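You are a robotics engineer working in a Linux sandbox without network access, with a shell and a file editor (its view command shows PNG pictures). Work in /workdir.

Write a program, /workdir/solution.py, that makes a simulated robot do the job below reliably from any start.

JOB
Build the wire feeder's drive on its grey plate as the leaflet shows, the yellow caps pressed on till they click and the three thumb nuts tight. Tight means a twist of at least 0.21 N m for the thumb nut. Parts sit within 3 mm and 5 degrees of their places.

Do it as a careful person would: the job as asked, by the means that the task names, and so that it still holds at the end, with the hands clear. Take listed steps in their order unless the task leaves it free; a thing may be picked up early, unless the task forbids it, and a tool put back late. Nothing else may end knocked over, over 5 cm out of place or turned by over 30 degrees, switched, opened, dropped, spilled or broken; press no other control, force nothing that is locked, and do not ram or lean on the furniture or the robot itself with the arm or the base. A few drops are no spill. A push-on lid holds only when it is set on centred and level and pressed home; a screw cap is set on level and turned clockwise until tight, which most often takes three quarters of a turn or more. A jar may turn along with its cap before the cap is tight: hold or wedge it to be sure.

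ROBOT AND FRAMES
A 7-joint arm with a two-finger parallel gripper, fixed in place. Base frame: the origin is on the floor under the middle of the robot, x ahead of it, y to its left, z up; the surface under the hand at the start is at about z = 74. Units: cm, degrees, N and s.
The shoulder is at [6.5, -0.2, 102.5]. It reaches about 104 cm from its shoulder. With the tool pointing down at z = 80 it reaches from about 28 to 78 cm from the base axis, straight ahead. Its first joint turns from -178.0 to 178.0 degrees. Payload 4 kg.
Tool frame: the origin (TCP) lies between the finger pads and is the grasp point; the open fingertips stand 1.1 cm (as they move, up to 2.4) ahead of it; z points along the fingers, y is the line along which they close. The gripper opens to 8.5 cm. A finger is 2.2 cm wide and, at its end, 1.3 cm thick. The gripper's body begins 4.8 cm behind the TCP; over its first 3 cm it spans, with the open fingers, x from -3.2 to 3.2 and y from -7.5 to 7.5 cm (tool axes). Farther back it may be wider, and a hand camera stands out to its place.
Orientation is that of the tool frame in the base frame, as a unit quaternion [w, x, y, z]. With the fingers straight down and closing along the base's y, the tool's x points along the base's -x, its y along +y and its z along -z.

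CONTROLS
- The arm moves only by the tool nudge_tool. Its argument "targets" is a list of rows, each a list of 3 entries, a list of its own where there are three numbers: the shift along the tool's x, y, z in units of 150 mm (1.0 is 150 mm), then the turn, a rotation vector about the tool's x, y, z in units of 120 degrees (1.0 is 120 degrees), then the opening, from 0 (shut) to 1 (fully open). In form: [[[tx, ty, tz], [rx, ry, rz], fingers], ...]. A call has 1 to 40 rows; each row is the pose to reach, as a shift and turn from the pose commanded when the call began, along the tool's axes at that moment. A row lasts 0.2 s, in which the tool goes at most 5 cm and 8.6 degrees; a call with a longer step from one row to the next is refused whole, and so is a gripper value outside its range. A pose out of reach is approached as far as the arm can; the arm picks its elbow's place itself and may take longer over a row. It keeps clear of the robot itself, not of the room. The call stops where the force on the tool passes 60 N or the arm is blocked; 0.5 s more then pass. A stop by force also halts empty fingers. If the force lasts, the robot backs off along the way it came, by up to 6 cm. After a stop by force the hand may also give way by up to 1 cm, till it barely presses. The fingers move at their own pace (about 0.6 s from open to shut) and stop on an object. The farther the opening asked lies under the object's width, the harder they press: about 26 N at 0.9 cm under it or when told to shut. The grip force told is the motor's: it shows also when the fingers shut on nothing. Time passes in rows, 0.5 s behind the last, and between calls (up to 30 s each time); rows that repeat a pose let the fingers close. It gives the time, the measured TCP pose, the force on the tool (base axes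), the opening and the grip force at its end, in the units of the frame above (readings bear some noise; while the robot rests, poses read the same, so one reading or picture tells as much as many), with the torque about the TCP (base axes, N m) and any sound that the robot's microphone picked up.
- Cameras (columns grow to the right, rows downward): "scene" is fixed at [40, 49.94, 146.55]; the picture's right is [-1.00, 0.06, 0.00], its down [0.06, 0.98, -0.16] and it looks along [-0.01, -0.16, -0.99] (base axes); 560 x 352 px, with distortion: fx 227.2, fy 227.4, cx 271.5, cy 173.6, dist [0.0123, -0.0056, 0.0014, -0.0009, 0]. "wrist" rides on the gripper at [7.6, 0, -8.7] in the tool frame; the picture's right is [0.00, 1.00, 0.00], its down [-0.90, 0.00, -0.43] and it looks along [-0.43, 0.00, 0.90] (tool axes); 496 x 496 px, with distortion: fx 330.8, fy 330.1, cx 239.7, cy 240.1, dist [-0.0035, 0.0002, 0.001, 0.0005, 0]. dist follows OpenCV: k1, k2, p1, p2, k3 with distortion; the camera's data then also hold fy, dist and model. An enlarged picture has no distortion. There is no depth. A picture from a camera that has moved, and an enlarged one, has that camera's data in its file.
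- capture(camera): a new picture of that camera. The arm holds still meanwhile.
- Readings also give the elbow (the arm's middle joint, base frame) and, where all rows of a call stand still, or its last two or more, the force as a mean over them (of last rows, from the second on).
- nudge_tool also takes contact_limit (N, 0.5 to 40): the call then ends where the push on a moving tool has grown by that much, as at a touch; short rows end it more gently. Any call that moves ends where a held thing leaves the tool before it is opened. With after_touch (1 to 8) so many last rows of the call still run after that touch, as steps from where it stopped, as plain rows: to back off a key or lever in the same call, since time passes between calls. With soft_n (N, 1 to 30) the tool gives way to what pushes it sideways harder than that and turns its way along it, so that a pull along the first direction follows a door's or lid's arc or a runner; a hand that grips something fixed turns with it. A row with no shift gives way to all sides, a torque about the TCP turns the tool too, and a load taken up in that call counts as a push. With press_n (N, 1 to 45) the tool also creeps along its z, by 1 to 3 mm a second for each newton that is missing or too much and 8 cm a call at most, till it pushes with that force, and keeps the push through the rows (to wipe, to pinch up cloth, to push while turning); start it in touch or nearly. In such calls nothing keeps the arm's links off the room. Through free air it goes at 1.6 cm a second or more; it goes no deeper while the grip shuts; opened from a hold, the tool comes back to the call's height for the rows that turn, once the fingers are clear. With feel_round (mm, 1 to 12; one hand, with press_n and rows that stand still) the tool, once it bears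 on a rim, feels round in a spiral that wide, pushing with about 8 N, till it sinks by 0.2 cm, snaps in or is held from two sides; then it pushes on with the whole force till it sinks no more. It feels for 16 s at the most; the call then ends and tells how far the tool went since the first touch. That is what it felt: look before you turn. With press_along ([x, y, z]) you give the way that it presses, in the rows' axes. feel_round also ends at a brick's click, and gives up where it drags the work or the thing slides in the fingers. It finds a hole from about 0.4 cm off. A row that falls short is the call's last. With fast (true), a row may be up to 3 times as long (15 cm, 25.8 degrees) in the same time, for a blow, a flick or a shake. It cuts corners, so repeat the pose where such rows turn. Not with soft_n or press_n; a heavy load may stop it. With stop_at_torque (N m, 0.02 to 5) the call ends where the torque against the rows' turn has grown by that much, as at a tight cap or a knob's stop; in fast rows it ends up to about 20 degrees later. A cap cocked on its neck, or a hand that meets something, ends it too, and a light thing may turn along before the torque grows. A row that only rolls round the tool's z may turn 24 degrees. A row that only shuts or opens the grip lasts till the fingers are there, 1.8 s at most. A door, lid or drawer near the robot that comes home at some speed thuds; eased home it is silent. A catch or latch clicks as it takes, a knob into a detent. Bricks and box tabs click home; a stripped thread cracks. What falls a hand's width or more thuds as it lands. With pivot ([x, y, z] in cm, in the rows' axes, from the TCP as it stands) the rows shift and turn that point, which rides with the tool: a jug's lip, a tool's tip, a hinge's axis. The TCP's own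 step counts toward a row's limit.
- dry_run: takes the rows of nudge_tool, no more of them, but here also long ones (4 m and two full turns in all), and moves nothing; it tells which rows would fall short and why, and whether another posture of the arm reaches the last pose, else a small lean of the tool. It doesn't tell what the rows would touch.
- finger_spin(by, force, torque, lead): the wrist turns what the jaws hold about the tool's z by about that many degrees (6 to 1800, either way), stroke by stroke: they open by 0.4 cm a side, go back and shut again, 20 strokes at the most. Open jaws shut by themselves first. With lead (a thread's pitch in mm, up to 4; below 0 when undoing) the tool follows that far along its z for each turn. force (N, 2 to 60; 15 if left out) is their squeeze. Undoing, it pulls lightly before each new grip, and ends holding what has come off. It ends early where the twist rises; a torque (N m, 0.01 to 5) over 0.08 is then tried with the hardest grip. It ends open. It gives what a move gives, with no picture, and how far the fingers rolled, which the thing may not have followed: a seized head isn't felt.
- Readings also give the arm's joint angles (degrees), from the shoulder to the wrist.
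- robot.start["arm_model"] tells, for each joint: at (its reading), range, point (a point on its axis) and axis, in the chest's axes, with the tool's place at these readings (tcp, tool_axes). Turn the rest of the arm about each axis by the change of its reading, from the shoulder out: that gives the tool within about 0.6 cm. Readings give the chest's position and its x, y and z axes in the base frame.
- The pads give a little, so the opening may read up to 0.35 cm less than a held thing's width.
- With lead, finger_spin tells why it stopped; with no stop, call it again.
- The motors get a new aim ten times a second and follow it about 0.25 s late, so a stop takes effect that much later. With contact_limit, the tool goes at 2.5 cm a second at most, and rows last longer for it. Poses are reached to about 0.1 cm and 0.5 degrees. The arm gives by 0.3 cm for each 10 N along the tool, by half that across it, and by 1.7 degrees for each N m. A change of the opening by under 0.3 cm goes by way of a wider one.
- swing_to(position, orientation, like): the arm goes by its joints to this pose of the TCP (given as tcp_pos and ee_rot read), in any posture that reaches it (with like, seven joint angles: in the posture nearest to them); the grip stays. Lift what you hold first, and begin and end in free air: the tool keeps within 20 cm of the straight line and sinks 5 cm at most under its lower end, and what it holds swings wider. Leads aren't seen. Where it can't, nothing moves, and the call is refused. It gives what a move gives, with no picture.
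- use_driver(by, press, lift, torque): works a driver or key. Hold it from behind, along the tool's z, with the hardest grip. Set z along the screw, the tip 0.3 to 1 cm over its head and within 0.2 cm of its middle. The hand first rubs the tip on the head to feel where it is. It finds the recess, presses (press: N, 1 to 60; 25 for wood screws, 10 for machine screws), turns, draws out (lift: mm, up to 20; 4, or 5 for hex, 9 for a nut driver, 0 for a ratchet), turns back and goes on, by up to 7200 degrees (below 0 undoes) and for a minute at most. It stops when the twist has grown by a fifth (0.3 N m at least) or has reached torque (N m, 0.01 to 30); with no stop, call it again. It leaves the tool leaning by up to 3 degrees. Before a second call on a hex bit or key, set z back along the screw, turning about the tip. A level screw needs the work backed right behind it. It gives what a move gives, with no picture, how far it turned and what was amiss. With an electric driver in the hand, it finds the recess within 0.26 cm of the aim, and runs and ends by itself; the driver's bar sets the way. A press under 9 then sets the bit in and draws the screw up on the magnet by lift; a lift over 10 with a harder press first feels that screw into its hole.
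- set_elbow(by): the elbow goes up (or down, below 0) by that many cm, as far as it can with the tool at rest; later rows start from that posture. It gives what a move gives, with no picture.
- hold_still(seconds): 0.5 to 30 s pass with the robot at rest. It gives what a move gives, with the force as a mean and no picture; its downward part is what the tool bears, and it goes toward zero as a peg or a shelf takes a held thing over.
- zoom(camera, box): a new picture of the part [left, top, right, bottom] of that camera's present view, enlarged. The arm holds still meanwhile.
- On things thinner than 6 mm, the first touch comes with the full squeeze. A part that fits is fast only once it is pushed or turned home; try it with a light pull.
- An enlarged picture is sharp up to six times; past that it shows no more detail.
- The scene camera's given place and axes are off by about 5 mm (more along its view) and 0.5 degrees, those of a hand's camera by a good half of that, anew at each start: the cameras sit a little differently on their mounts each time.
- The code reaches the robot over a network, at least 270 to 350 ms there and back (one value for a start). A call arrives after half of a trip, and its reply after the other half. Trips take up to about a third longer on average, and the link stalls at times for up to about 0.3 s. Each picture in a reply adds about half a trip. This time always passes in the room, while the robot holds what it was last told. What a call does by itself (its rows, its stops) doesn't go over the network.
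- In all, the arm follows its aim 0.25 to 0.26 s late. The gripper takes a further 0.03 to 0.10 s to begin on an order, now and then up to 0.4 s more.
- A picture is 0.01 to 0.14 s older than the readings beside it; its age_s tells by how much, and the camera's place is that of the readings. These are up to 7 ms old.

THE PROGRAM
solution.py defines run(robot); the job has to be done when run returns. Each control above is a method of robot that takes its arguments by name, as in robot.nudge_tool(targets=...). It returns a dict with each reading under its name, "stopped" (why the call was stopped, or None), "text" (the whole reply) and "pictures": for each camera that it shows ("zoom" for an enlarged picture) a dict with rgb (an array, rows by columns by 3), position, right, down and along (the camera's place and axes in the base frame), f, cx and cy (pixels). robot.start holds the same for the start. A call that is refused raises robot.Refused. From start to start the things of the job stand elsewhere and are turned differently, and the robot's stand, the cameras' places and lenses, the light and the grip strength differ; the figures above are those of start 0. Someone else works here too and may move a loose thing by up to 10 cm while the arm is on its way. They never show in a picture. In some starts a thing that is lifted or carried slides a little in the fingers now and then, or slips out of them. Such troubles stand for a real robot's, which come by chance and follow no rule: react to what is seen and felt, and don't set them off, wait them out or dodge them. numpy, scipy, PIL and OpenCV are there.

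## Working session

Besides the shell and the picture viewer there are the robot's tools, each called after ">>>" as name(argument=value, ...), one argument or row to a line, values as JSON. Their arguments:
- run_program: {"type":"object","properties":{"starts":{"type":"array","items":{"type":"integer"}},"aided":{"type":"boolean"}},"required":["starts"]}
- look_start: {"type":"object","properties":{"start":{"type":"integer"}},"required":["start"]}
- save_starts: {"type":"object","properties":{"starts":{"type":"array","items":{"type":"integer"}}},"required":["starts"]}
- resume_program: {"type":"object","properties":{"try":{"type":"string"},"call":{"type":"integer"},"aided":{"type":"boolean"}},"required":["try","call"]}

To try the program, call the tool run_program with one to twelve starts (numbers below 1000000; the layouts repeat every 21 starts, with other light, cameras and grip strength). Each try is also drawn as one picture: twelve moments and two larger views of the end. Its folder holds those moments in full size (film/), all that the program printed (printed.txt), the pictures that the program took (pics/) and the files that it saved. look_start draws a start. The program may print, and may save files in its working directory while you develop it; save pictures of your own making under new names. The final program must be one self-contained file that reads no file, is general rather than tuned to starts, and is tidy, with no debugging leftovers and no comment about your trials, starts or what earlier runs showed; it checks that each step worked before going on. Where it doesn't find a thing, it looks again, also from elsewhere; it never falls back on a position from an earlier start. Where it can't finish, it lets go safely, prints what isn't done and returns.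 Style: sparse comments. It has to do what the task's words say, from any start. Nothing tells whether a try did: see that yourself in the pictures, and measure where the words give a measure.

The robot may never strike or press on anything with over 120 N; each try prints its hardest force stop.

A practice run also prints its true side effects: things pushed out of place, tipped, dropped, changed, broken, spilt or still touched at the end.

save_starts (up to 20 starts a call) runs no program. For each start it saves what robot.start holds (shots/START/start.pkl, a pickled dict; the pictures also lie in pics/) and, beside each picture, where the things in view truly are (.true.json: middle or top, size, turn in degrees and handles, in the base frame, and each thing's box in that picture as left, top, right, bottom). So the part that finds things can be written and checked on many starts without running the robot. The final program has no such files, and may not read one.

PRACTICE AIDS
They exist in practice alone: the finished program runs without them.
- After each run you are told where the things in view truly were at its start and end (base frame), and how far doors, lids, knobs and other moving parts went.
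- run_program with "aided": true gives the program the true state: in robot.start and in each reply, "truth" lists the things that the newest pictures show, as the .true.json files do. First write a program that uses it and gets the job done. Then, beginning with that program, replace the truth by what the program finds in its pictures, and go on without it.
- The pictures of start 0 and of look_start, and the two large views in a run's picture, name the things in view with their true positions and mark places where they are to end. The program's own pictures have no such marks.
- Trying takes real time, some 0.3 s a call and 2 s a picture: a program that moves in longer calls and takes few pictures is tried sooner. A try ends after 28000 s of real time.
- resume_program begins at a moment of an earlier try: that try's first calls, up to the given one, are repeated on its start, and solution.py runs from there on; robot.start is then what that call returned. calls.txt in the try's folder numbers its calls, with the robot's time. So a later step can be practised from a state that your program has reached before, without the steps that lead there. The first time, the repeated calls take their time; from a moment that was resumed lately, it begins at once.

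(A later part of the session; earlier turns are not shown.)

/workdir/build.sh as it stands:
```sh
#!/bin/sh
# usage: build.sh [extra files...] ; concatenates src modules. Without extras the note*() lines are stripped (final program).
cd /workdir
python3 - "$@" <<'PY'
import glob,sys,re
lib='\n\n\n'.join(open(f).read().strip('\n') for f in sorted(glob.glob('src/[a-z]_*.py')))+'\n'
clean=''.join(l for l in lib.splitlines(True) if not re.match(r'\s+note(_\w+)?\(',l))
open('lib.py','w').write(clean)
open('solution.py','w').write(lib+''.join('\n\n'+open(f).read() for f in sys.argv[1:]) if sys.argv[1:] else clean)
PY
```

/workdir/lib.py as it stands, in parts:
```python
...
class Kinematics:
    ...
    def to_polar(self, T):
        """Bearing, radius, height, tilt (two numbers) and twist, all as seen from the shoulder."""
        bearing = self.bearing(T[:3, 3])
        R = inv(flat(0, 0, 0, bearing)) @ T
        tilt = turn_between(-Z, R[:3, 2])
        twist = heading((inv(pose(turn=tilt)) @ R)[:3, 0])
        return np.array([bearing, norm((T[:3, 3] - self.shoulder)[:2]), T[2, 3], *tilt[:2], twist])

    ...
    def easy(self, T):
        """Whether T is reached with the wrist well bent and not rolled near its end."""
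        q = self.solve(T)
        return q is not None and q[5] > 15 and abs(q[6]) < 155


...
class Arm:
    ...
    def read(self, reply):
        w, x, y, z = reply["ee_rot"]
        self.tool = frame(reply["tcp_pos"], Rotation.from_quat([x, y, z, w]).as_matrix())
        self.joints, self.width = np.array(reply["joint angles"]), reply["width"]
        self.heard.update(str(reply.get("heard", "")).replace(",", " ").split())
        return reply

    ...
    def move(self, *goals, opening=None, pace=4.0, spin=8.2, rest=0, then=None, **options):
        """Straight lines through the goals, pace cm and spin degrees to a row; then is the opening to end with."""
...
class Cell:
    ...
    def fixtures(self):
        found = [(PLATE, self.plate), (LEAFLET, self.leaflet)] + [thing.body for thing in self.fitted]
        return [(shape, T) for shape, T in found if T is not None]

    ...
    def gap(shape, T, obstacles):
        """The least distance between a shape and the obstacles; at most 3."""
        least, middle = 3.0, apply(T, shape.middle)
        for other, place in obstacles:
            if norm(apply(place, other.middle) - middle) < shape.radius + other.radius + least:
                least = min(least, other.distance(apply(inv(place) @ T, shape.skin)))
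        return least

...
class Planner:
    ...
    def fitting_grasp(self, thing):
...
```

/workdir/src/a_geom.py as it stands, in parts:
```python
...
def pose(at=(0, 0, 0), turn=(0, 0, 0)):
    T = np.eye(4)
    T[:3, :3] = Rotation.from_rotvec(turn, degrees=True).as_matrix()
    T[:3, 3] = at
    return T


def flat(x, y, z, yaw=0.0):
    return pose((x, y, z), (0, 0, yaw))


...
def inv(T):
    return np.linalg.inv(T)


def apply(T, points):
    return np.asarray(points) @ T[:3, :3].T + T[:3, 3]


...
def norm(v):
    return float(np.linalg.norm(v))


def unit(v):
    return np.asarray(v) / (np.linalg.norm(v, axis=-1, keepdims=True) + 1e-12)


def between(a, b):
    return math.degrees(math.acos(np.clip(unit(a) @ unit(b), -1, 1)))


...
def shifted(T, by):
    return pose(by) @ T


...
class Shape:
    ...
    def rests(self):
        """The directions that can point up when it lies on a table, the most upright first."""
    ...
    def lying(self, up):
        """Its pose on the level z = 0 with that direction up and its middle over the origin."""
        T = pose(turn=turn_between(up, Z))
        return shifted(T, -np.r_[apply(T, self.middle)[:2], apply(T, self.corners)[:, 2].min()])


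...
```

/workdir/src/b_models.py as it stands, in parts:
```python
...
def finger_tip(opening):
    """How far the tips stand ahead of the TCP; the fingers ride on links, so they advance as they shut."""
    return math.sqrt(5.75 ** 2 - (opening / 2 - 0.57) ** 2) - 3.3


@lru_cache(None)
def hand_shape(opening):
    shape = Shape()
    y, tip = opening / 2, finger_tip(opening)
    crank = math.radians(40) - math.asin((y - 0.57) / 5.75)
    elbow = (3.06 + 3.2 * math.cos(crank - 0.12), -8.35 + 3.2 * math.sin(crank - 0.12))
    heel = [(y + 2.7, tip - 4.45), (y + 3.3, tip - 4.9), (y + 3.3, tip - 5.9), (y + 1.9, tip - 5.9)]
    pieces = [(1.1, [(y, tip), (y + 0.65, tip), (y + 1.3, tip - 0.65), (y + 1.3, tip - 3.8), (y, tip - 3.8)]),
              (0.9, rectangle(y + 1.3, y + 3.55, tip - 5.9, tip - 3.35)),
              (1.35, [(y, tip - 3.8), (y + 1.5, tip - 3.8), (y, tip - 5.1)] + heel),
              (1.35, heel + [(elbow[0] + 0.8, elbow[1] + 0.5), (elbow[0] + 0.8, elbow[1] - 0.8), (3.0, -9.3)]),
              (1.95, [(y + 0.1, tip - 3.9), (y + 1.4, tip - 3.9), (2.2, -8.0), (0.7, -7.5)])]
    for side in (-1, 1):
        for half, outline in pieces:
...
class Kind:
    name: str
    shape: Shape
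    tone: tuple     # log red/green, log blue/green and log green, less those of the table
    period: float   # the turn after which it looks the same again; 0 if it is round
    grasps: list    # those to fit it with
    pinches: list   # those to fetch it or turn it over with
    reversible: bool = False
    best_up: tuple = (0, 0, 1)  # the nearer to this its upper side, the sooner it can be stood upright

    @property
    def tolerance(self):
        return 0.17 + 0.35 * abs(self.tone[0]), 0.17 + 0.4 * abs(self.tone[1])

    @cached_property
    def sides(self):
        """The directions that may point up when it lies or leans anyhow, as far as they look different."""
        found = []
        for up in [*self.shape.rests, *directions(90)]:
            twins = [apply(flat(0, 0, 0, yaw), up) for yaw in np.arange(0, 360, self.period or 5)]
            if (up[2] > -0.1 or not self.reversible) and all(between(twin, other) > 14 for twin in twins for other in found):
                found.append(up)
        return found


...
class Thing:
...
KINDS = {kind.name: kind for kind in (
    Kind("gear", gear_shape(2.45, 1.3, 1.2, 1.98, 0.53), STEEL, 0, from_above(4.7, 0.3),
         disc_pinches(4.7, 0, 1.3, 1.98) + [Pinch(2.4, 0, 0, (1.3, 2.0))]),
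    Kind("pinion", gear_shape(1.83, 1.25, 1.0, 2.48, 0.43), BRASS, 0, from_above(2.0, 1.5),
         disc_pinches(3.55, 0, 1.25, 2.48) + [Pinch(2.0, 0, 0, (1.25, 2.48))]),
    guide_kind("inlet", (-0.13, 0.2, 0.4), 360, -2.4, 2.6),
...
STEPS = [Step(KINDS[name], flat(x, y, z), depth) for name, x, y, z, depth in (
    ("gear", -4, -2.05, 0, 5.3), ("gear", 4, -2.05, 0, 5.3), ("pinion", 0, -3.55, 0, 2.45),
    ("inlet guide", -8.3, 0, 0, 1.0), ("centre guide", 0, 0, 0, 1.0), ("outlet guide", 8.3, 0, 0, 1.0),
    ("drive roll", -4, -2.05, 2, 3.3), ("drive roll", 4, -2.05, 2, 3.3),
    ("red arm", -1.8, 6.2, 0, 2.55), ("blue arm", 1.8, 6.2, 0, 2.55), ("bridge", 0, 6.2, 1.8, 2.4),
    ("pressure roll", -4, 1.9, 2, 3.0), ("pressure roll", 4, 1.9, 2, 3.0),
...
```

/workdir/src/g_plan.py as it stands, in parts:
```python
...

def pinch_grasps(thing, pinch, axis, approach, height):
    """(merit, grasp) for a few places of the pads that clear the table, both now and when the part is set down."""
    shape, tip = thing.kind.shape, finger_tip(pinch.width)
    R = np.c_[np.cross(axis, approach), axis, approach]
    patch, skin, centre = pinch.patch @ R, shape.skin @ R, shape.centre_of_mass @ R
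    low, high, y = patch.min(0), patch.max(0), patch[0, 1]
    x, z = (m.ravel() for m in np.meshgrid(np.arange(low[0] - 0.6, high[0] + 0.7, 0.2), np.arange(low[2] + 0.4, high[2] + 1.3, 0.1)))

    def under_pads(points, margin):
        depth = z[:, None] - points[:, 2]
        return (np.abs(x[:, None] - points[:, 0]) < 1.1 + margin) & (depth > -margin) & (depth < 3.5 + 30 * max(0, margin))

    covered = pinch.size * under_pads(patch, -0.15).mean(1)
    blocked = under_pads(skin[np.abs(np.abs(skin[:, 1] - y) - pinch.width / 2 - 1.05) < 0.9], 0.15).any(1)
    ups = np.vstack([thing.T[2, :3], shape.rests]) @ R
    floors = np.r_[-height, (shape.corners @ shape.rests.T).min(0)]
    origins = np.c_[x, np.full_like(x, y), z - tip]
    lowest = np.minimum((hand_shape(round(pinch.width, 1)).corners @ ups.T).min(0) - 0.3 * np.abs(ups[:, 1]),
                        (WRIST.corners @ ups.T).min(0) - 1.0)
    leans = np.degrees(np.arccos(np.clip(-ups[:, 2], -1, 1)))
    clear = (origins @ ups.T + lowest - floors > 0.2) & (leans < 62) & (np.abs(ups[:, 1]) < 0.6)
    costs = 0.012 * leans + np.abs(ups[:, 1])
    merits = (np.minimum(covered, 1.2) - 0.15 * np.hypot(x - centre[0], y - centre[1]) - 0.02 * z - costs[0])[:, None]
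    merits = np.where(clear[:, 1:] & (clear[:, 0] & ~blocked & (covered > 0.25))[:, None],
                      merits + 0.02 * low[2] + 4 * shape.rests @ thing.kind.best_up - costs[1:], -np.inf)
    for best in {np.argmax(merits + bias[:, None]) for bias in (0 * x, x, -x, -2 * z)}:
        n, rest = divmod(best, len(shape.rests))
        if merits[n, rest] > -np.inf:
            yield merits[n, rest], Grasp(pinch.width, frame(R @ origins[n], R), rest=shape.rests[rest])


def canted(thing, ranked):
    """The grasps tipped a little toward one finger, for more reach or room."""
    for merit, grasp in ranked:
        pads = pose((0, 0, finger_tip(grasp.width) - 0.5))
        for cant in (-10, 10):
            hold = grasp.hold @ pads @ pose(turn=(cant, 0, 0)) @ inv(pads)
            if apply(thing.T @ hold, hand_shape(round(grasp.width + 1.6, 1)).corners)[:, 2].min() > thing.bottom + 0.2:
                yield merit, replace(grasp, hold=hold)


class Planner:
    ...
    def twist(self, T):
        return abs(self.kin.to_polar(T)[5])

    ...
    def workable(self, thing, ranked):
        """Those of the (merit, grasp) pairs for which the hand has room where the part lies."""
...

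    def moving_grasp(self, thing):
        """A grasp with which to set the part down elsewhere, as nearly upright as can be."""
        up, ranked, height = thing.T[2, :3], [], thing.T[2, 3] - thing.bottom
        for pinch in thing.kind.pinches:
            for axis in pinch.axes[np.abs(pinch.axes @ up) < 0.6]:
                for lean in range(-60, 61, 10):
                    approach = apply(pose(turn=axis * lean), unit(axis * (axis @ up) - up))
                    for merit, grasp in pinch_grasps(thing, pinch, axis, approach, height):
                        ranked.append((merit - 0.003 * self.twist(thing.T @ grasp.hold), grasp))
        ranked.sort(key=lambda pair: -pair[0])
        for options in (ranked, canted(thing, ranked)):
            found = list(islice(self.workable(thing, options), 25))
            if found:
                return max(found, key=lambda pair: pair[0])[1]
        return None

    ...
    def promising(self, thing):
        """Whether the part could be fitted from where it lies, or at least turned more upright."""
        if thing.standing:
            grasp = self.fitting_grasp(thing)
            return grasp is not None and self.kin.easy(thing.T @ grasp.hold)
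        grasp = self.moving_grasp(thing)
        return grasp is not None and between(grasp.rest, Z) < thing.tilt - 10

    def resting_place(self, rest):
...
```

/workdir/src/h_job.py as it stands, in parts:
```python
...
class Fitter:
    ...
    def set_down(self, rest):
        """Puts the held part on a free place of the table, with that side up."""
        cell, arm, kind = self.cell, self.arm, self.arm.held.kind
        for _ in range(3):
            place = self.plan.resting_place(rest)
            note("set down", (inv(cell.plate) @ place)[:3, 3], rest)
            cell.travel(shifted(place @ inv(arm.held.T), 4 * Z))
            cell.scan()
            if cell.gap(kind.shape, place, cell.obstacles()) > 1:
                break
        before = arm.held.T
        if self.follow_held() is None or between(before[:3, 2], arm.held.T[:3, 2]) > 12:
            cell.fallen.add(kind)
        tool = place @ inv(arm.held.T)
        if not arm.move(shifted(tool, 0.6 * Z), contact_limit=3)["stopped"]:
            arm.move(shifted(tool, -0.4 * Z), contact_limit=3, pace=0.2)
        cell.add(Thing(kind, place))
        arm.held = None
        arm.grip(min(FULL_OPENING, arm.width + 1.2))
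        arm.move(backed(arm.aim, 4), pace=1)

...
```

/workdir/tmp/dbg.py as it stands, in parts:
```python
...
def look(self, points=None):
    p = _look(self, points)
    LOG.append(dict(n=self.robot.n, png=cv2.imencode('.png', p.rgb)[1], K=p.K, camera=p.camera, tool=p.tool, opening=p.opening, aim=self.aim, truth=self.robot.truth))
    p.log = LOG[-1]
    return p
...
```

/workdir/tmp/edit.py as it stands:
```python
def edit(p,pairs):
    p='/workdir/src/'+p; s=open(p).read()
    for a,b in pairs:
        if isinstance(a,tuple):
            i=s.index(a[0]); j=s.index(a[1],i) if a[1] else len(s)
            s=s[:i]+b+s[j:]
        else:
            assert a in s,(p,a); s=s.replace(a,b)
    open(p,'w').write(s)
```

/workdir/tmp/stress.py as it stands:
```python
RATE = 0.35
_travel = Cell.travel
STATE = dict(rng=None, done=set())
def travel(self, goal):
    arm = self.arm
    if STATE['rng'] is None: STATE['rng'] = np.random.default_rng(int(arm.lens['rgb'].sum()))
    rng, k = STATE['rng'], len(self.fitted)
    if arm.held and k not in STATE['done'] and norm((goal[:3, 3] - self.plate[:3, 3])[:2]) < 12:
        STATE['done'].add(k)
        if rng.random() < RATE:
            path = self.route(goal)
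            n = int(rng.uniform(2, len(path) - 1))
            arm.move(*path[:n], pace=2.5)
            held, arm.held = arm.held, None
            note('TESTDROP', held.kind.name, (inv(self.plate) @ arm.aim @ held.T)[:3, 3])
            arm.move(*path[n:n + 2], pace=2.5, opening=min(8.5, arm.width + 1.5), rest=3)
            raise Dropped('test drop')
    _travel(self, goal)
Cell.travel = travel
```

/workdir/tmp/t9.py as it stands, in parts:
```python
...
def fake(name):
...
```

```bash
cd /workdir && python3 - <<'EOF'
exec(open('/workdir/tmp/edit.py').read())
edit('g_plan.py',[
("def pinch_grasps(thing, pinch, axis, approach, height):","def pinch_grasps(kind, up, pinch, axis, approach):"),
("shape, tip = thing.kind.shape, finger_tip(pinch.width)","shape, tip = kind.shape, finger_tip(pinch.width)"),
("""    ups = np.vstack([thing.T[2, :3], shape.rests]) @ R
    floors = np.r_[-height, (shape.corners @ shape.rests.T).min(0)]
""","""    ups = np.vstack([up, shape.rests]) @ R
    floors = (shape.corners @ R @ ups.T).min(0)
"""),
("thing.kind.best_up","kind.best_up"),
("def canted(thing, ranked):",'''@lru_cache(None)
def turning_grasps(kind, up):
    """(merit, grasp) for all ways to take a part that lies with that side up."""
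    up, found = unit(up), []
    for pinch in kind.pinches:
        for axis in pinch.axes[np.abs(pinch.axes @ up) < 0.6]:
            for lean in range(-60, 61, 10):
                approach = apply(pose(turn=axis * lean), unit(axis * (axis @ up) - up))
                found += pinch_grasps(kind, up, pinch, axis, approach)
    return found


def canted(thing, ranked):'''),
(("    def moving_grasp(self, thing):","        for options in"),'''    def ranked_grasps(self, thing):
        grasps = turning_grasps(thing.kind, tuple(thing.T[2, :3].round(2)))
        ranked = [(merit - 0.003 * self.twist(thing.T @ grasp.hold), grasp) for merit, grasp in grasps]
        return sorted(ranked, key=lambda pair: -pair[0])

    def moving_grasp(self, thing):
        """A grasp with which to set the part down elsewhere, as nearly upright as can be."""
        ranked = self.ranked_grasps(thing)
'''),
("""        grasp = self.moving_grasp(thing)
        return grasp is not None and between(grasp.rest, Z) < thing.tilt - 10
""","""        better = [pair for pair in self.ranked_grasps(thing) if (pair[1].rest - thing.T[2, :3]) @ thing.kind.best_up > 0.15]
        return any(self.workable(thing, better[:60]))
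"""),
])
EOF
./build.sh; cat > tmp/t30.py <<'EOF'
exec(open('/workdir/tmp/t9.py').read().split("if __name__")[0])
from collections import Counter
for nm,up in (('inlet guide',(0,0,-1)),('centre guide',(0,0,-1)),('lever',(0,-1,0)),('lever',(1,0,0))):
    t0=time.time(); G=turning_grasps(KINDS[nm],up)
    print(nm,up,len(G),round(time.time()-t0,1),Counter((g.width,tuple(g.rest.round(1).tolist())) for m,g in G))
EOF
python3 tmp/t30.py;  timeout 200 python3 tmp/t29.py lever
```

```text
inlet guide (0, 0, -1) 178 0.5 Counter({(1.56, (0.0, 0.0, -1.0)): 96, (5.0, (0.0, 0.0, -1.0)): 82})
centre guide (0, 0, -1) 178 0.4 Counter({(1.56, (0.0, 0.0, -1.0)): 96, (5.2, (0.0, 0.0, -1.0)): 82})
lever (0, -1, 0) 1986 3.3 Counter({(2.2, (0.0, -1.0, 0.0)): 930, (0.7, (0.0, -1.0, 0.0)): 533, (1.8, (0.0, -1.0, 0.0)): 317, (1.8, (0.0, 0.0, 1.0)): 106, (0.7, (0.0, 0.0, 1.0)): 66, (2.2, (0.0, 0.0, 1.0)): 34})
lever (1, 0, 0) 403 1.4 Counter({(2.2, (1.0, 0.0, 0.0)): 152, (0.7, (1.0, 0.0, 0.0)): 131, (0.7, (0.0, -1.0, 0.0)): 65, (2.2, (0.0, -1.0, 0.0)): 34, (1.8, (1.0, 0.0, 0.0)): 14, (1.8, (-0.0, 0.0, -1.0)): 5, (1.8, (0.0, 0.0, 1.0)): 2})
lever [-1.  0.  0.] ['0.7>90 1.8>0 OK 22s', '0.7>90 1.8>90 1.8>90 1.8>90 1.8>90 LOOP 44s', '0.7>90 1.8>90 1.8>90 1.8>90 1.8>90 LOOP 41s']
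lever [1. 0. 0.] ['0.7>90 1.8>0 OK 6s', '0.7>90 0.7>90 1.8>0 OK 11s', '0.7>90 1.8>0 OK 5s']
lever [ 0. -1.  0.] ['0.7>0 OK 2s', '0.7>0 OK 3s', '1.8>90 1.8>90 1.8>90 1.8>90 1.8>90 LOOP 17s']
```

```bash
cd /workdir && python3 - <<'EOF'
exec(open('/workdir/tmp/edit.py').read())
edit('g_plan.py',[
("4 * shape.rests @ kind.best_up","10 * shape.rests @ kind.best_up"),
('''"""(merit, grasp) for all ways to take a part that lies with that side up."""''','''"""(merit, grasp) for the ways to take a part that lies with that side up, the best first."""'''),
("""                found += pinch_grasps(kind, up, pinch, axis, approach)
    return found
""","""                found += pinch_grasps(kind, up, pinch, axis, approach)
    return sorted(found, key=lambda pair: -pair[0])
"""),
(("    def ranked_grasps(self, thing):","        for options in"),'''    def moving_grasp(self, thing):
        """A grasp with which to set the part down elsewhere, as nearly upright as can be."""
        ranked = [(merit - 0.003 * self.twist(thing.T @ grasp.hold), grasp) for merit, grasp in turning_grasps(thing.kind, thing.up)]
        ranked.sort(key=lambda pair: -pair[0])
'''),
("""        better = [pair for pair in self.ranked_grasps(thing) if (pair[1].rest - thing.T[2, :3]) @ thing.kind.best_up > 0.15]
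        return any(self.workable(thing, better[:60]))
""","""        better = [pair for pair in turning_grasps(thing.kind, thing.up) if (pair[1].rest - thing.up) @ thing.kind.best_up > 0.15]
        return any(self.kin.easy(thing.T @ grasp.hold) for _, grasp in self.workable(thing, better[:60]))
"""),
])
edit('b_models.py',[("    @property\n    def tilt(self):",'''    @property
    def up(self):
        return tuple(self.T[2, :3].round(2))

    @property
    def tilt(self):''')])
EOF
./build.sh; (timeout 500 python3 tmp/t29.py lever gear pinion  & timeout 500 python3 tmp/t29.py "drive roll" cap nut bridge "pressure roll" > tmp/o2.txt; wait; cat tmp/o2.txt)
```

```text
lever [-1.  0.  0.] ['0.7>90 1.8>0 OK 21s', '0.7>90 1.8>0 OK 13s', '0.7>90 1.8>0 OK 19s']
lever [1. 0. 0.] ['0.7>90 1.8>0 OK 5s', '0.7>90 0.7>90 1.8>0 OK 17s', '0.7>90 1.8>0 OK 3s']
lever [ 0. -1.  0.] ['0.7>0 OK 3s', '0.7>0 OK 1s', '1.8>90 0.7>0 OK 5s']
gear [0.6 0.8 0. ] ['1.98>90 4.7>0 OK 2s', '4.7>0 OK 0s', '1.98>90 4.7>0 OK 1s']
gear [ 0. -0. -1.] ['4.7>90 4.7>0 OK 3s', '4.7>90 4.7>0 OK 3s', '4.7>90 4.7>0 OK 1s']
pinion [-1.   0.2 -0. ] ['2.48>90 3.55>0 OK 2s', '3.55>90 3.55>0 OK 1s', '3.55>0 OK 0s']
pinion [-0.2 -0.8 -0.6] ['3.55>90 3.55>0 OK 2s', '3.55>90 3.55>0 OK 1s', '3.55>90 2.0>0 OK 2s']
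pinion [ 0. -0. -1.] ['3.55>90 3.55>0 OK 2s', '3.55>90 3.55>0 OK 1s', '3.55>90 3.55>0 OK 2s']
drive roll [-0.2  1.  -0. ] ['4.0>0 OK 2s', '4.0>0 OK 2s', '4.0>0 OK 2s']
cap [-0.6  0.8  0. ] ['1.9>89 1.9>89 1.9>89 1.9>89 1.9>89 LOOP 7s', '1.6>89 1.6>89 1.6>89 1.6>89 1.6>89 LOOP 8s', '1.6>89 1.6>89 1.6>89 1.6>89 1.6>89 LOOP 10s']
cap [ 0.  0. -1.] ['1.9>89 1.6>89 1.6>89 1.6>89 1.6>89 LOOP 4s', '1.9>89 1.6>89 1.6>89 1.6>89 1.6>89 LOOP 4s', '1.9>89 1.6>89 1.6>89 1.6>89 1.6>89 LOOP 3s']
nut [0.8 0.6 0. ] ['2.15>90 2.9>0 OK 4s', '2.9>0 OK 0s', '2.15>90 2.9>0 OK 3s']
nut [ 0.  0. -1.] ['2.9>90 2.9>0 OK 6s', '2.9>90 2.9>0 OK 3s', '2.9>90 2.9>0 OK 1s']
bridge [-0. -1. -0.] ['6.0>90 6.0>0 OK 2s', '6.0>0 OK 0s', '6.0>0 OK 0s']
bridge [-0.  1. -0.] ['6.0>90 6.0>0 OK 1s', '6.0>90 6.0>0 OK 1s', '1.0>90 6.0>0 OK 1s']
bridge [-1. -0. -0.] ['2.0>0 OK 1s', '2.0>0 OK 0s', '1.0>90 2.0>0 OK 0s']
bridge [ 1. -0. -0.] ['2.0>0 OK 1s', '2.0>0 OK 0s', '2.0>90 2.0>0 OK 1s']
pressure roll [-0.8  0.6 -0. ] ['2.0>90 3.55>0 OK 1s', '3.55>0 OK 0s', '2.0>90 3.55>0 OK 3s']
```

```bash
cd /workdir && python3 - <<'EOF'
exec(open('/workdir/tmp/edit.py').read())
edit('g_plan.py',[
(("    clear = (origins @ ups.T","    for best in {"),'''    drops = np.maximum(0, 0.2 + floors - lowest - origins @ ups.T)
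    clear = (drops < 0.9) & (leans < 62) & (np.abs(ups[:, 1]) < 0.6)
    costs = 0.012 * leans + np.abs(ups[:, 1]) + 3 * drops
    merits = np.minimum(covered, 1.2) - 0.15 * np.hypot(x - centre[0], y - centre[1]) - 0.02 * (z - low[2]) - costs[:, 0]
    merits = np.where(clear[:, 1:] & (clear[:, 0] & (drops[:, 0] == 0) & ~blocked & (covered > 0.25))[:, None],
                      merits[:, None] + 10 * shape.rests @ kind.best_up - costs[:, 1:], -np.inf)
'''),
('''"""(merit, grasp) for a few places of the pads that clear the table, both now and when the part is set down."""''','''"""(merit, grasp) for a few places of the pads that clear the table now, and nearly so when the part is set down."""'''),
])
edit('h_job.py',[
("""        tool = place @ inv(arm.held.T)
        if not arm.move(shifted(tool, 0.6 * Z)""","""        tool = place @ inv(arm.held.T)
        tips = apply(tool, hand_shape(round(arm.width, 1)).corners)[:, 2].min()
        tool = shifted(tool, max(0.0, cell.table + 0.45 - tips) * Z)
        if not arm.move(shifted(tool, 0.6 * Z)"""),
])
EOF
./build.sh; (timeout 500 python3 tmp/t29.py cap gear  pinion  & timeout 500 python3 tmp/t29.py  "inlet guide" "outlet guide" nut bridge "blue arm" > tmp/o2.txt; wait; cat tmp/o2.txt); python3 - <<'EOF'
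exec(open('/workdir/dev.py').read())
for m,g in turning_grasps(KINDS['cap'],(1,0,0))[:4]:
    tip=finger_tip(g.width); print(round(m,2),g.width,g.rest,g.hold[:3,2].round(2),apply(g.hold,[(x,0,tip) for x in (-1.1,1.1)]).round(2).tolist())
EOF
```

```text
cap [-0.6  0.8  0. ] ['1.6>89 1.9>0 OK 3s', '1.9>0 OK 2s', '1.9>0 OK 2s']
cap [ 0.  0. -1.] ['1.9>89 1.9>0 OK 7s', '1.9>89 1.9>0 OK 6s', '1.9>89 1.9>0 OK 5s']
gear [0.6 0.8 0. ] ['4.7>0 OK 1s', '4.7>0 OK 1s', '4.7>0 OK 1s']
gear [ 0. -0. -1.] ['4.7>90 4.7>0 OK 8s', '4.7>90 4.7>0 OK 2s', '4.7>90 4.7>0 OK 5s']
pinion [-1.   0.2 -0. ] ['2.48>90 3.55>0 OK 2s', '2.48>90 3.55>0 OK 4s', '3.55>0 OK 1s']
pinion [-0.2 -0.8 -0.6] ['3.55>90 3.55>0 OK 3s', '3.55>90 3.55>0 OK 1s', '3.55>90 3.55>0 OK 1s']
pinion [ 0. -0. -1.] ['3.55>90 2.0>0 OK 6s', '3.55>90 3.55>0 OK 5s', '3.55>90 2.0>0 OK 5s']
inlet guide [0.8 0.  0.6] ['1.56>0 OK 1s', '1.56>54 1.56>0 OK 2s', '1.56>0 OK 0s']
inlet guide [-0.9 -0.   0.5] ['1.56>0 OK 3s', '1.56>0 OK 1s', '1.56>0 OK 0s']
inlet guide [-0.  1. -0.] ['5.0>0 OK 0s', '5.0>0 OK 1s', '5.0>0 OK 0s']
inlet guide [-0. -1. -0.] ['5.0>0 OK 1s', '5.0>0 OK 0s', '3.98>54 1.56>0 OK 1s']
inlet guide [ 0.  0. -1.] ['5.0>90 5.0>0 OK 2s', '1.56>180 5.0>90 5.0>0 OK 2s', '5.0>90 5.0>0 OK 0s']
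outlet guide [-0.8  0.   0.6] ['1.56>0 OK 1s', '1.56>0 OK 0s', '1.56>0 OK 1s']
outlet guide [0.9 0.  0.5] ['1.56>0 OK 1s', '1.56>0 OK 0s', '1.56>0 OK 0s']
outlet guide [ 0. -1.  0.] ['3.98>59 1.56>0 OK 3s', '5.35>0 OK 0s', '3.98>54 1.56>0 OK 2s']
outlet guide [-0.  1. -0.] ['3.98>54 1.56>0 OK 1s', '3.98>54 1.56>0 OK 2s', '5.35>0 OK 0s']
outlet guide [ 0.  0. -1.] ['5.35>90 5.35>0 OK 1s', '5.35>90 5.35>0 OK 0s', '5.35>180 5.35>90 5.35>0 OK 2s']
nut [0.8 0.6 0. ] ['2.9>90 2.9>0 OK 2s', '2.9>0 OK 1s', '2.15>90 2.9>0 OK 4s']
nut [ 0.  0. -1.] ['2.9>90 2.9>0 OK 6s', '2.9>90 2.9>0 OK 8s', '2.9>90 2.9>0 OK 2s']
bridge [-0. -1. -0.] ['6.0>90 6.0>0 OK 4s', '6.0>90 6.0>0 OK 2s', '6.0>0 OK 1s']
bridge [-0.  1. -0.] ['6.0>90 6.0>0 OK 3s', '1.0>90 6.0>0 OK 1s', '1.0>90 6.0>0 OK 1s']
bridge [-1. -0. -0.] ['2.0>90 2.0>0 OK 5s', '2.0>0 OK 1s', '1.0>90 2.0>0 OK 3s']
bridge [ 1. -0. -0.] ['2.0>0 OK 2s', '2.0>0 OK 1s', '2.0>0 OK 0s']
blue arm [ 0. -1. -0.] ['1.0>0 OK 4s', '1.0>0 OK 2s', '2.2>0 OK 1s']
blue arm [-0.6  0.8  0. ] ['1.8>90 1.0>0 OK 4s', '1.8>90 1.0>0 OK 2s', '1.0>0 OK 0s']
blue arm [ 0.9  0.5 -0. ] ['2.0>0 OK 3s', '2.0>0 OK 1s', '2.0>0 OK 0s']
blue arm [ 0.  -0.5 -0.8] ['2.2>90 1.0>0 OK 6s', '2.2>90 1.0>0 OK 3s', '2.2>90 2.2>0 OK 5s']
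9.08 1.9 [0. 0. 1.] [-0.5   0.   -0.87] [[-0.63, 0.0, 1.25], [1.27, -0.0, 0.15]]
8.48 1.9 [0. 0. 1.] [-0.64  0.   -0.77] [[-0.64, 0.0, 1.36], [1.05, -0.0, -0.05]]
8.43 1.9 [0. 0. 1.] [-0.87  0.   -0.5 ] [[0.39, -0.0, -0.12], [-0.71, 0.0, 1.78]]
8.41 1.9 [0. 0. 1.] [-0.77  0.   -0.64] [[0.68, -0.0, -0.08], [-0.73, 0.0, 1.6]]
```

```bash
cd /workdir && cat > tmp/t31.py <<'EOF'
exec(open('/workdir/tmp/t29.py').read().split("if __name__=='__main__':\n  d,")[0])
rng=np.random.default_rng(int(sys.argv[2]))
if sys.argv[1]=='leaf':
  d,arm,c,pl=fake('020_start1'); c.loose=[Thing(KINDS[k],T) for k,T in d['loose']]
  th=[t for t in c.loose if t.kind.name=='inlet guide'][0]; g=pl.moving_grasp(th); print(g and (g.width,c.kin.to_polar(th.T@g.hold).round()))
  for name in ('020_start1','020_start3','020_start8'):
    d,arm,c,pl=fake(name); out=[]
    for k in range(40):
        kind=list(KINDS.values())[k%13]
        while True:
            side=rng.choice([-1,1]); p=(side*rng.uniform(26,31),rng.uniform(-4,12),0) if k%2 else (rng.uniform(-24,24),rng.uniform(-9,-5),0)
            th=Thing(kind,c.leaflet@flat(*p,rng.uniform(0,360))@kind.shape.lying(Z)); th.T[2,3]=c.table; r=norm((th.middle-c.kin.shoulder)[:2])
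            if r<88 and c.gap(*th.body,c.fixtures())>2.9: break
        c.loose=[th]
        if not (pl.fitting_grasp(th) or pl.moving_grasp(th)): out.append((kind.name,np.round(p[:2]).tolist(),round(r)))
    print(name,len(out),out,flush=True)
else:
  d,arm,c,pl=fake('020_start8'); bad=0
  for k,step in list(enumerate(STEPS))*2:
    kind=step.kind; c.fitted=[Thing(s.kind,c.plate@s.place) for s in STEPS[:k]]; t0=time.time()
    for tries in range(300):
        up=kind.shape.rests[0 if rng.random()<.5 else rng.integers(len(kind.shape.rests))]
        p=(rng.uniform(-11,11),rng.uniform(-6,10.5),0.02)
        th=Thing(kind,c.plate@flat(*p,rng.uniform(0,360))@kind.shape.lying(up))
        if c.gap(*th.body,c.fixtures())>0: break
    c.loose=[th]; g=pl.moving_grasp(th)
    if not g: bad+=1; print(kind.name,np.round(p[:2],1),round(th.tilt),round(time.time()-t0),flush=True)
  print('bad',bad,'of 40')
EOF
(timeout 550 python3 tmp/t31.py leaf 0  & timeout 550 python3 tmp/t31.py plate 0 > tmp/o2.txt; wait; cat tmp/o2.txt)
```

```text
(1.56, array([ 70.,  76.,  79.,   1., -10.,  97.]))
020_start1 1 [('bridge', [-28.0, 12.0], 83)]
020_start3 0 []
020_start8 0 []
cap [7.1 8.8] 89 9
cap [6.2 1.8] 0 53
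bad 2 of 40
```

```bash
cd /workdir
sed -i 's/^RATE = 0.35/RATE = 0.25/; s/n = int(rng.uniform(2, len(path) - 1))/n = int(rng.uniform(2 if rng.random() < 0.5 else max(2, len(path) - 6), len(path) - 1))/' tmp/stress.py; python3 tmp/t8.py | tail -3; ./build.sh tmp/dbg.py tmp/stress.py; python3 -c "import solution"
```

```text
8 [ 0.063 -0.197] [ 1.378 22.975 -7.   ] -0.9999999999999998 0.748956561088562
12 [ 0.051 -0.201] [-1.519 24.11  -7.   ] -4.999999999999994 0.77242112159729
15 [ 0.054 -0.209] [ 5.113 23.588 -7.   ] 0.9999999999999998 0.7490102052688599
```

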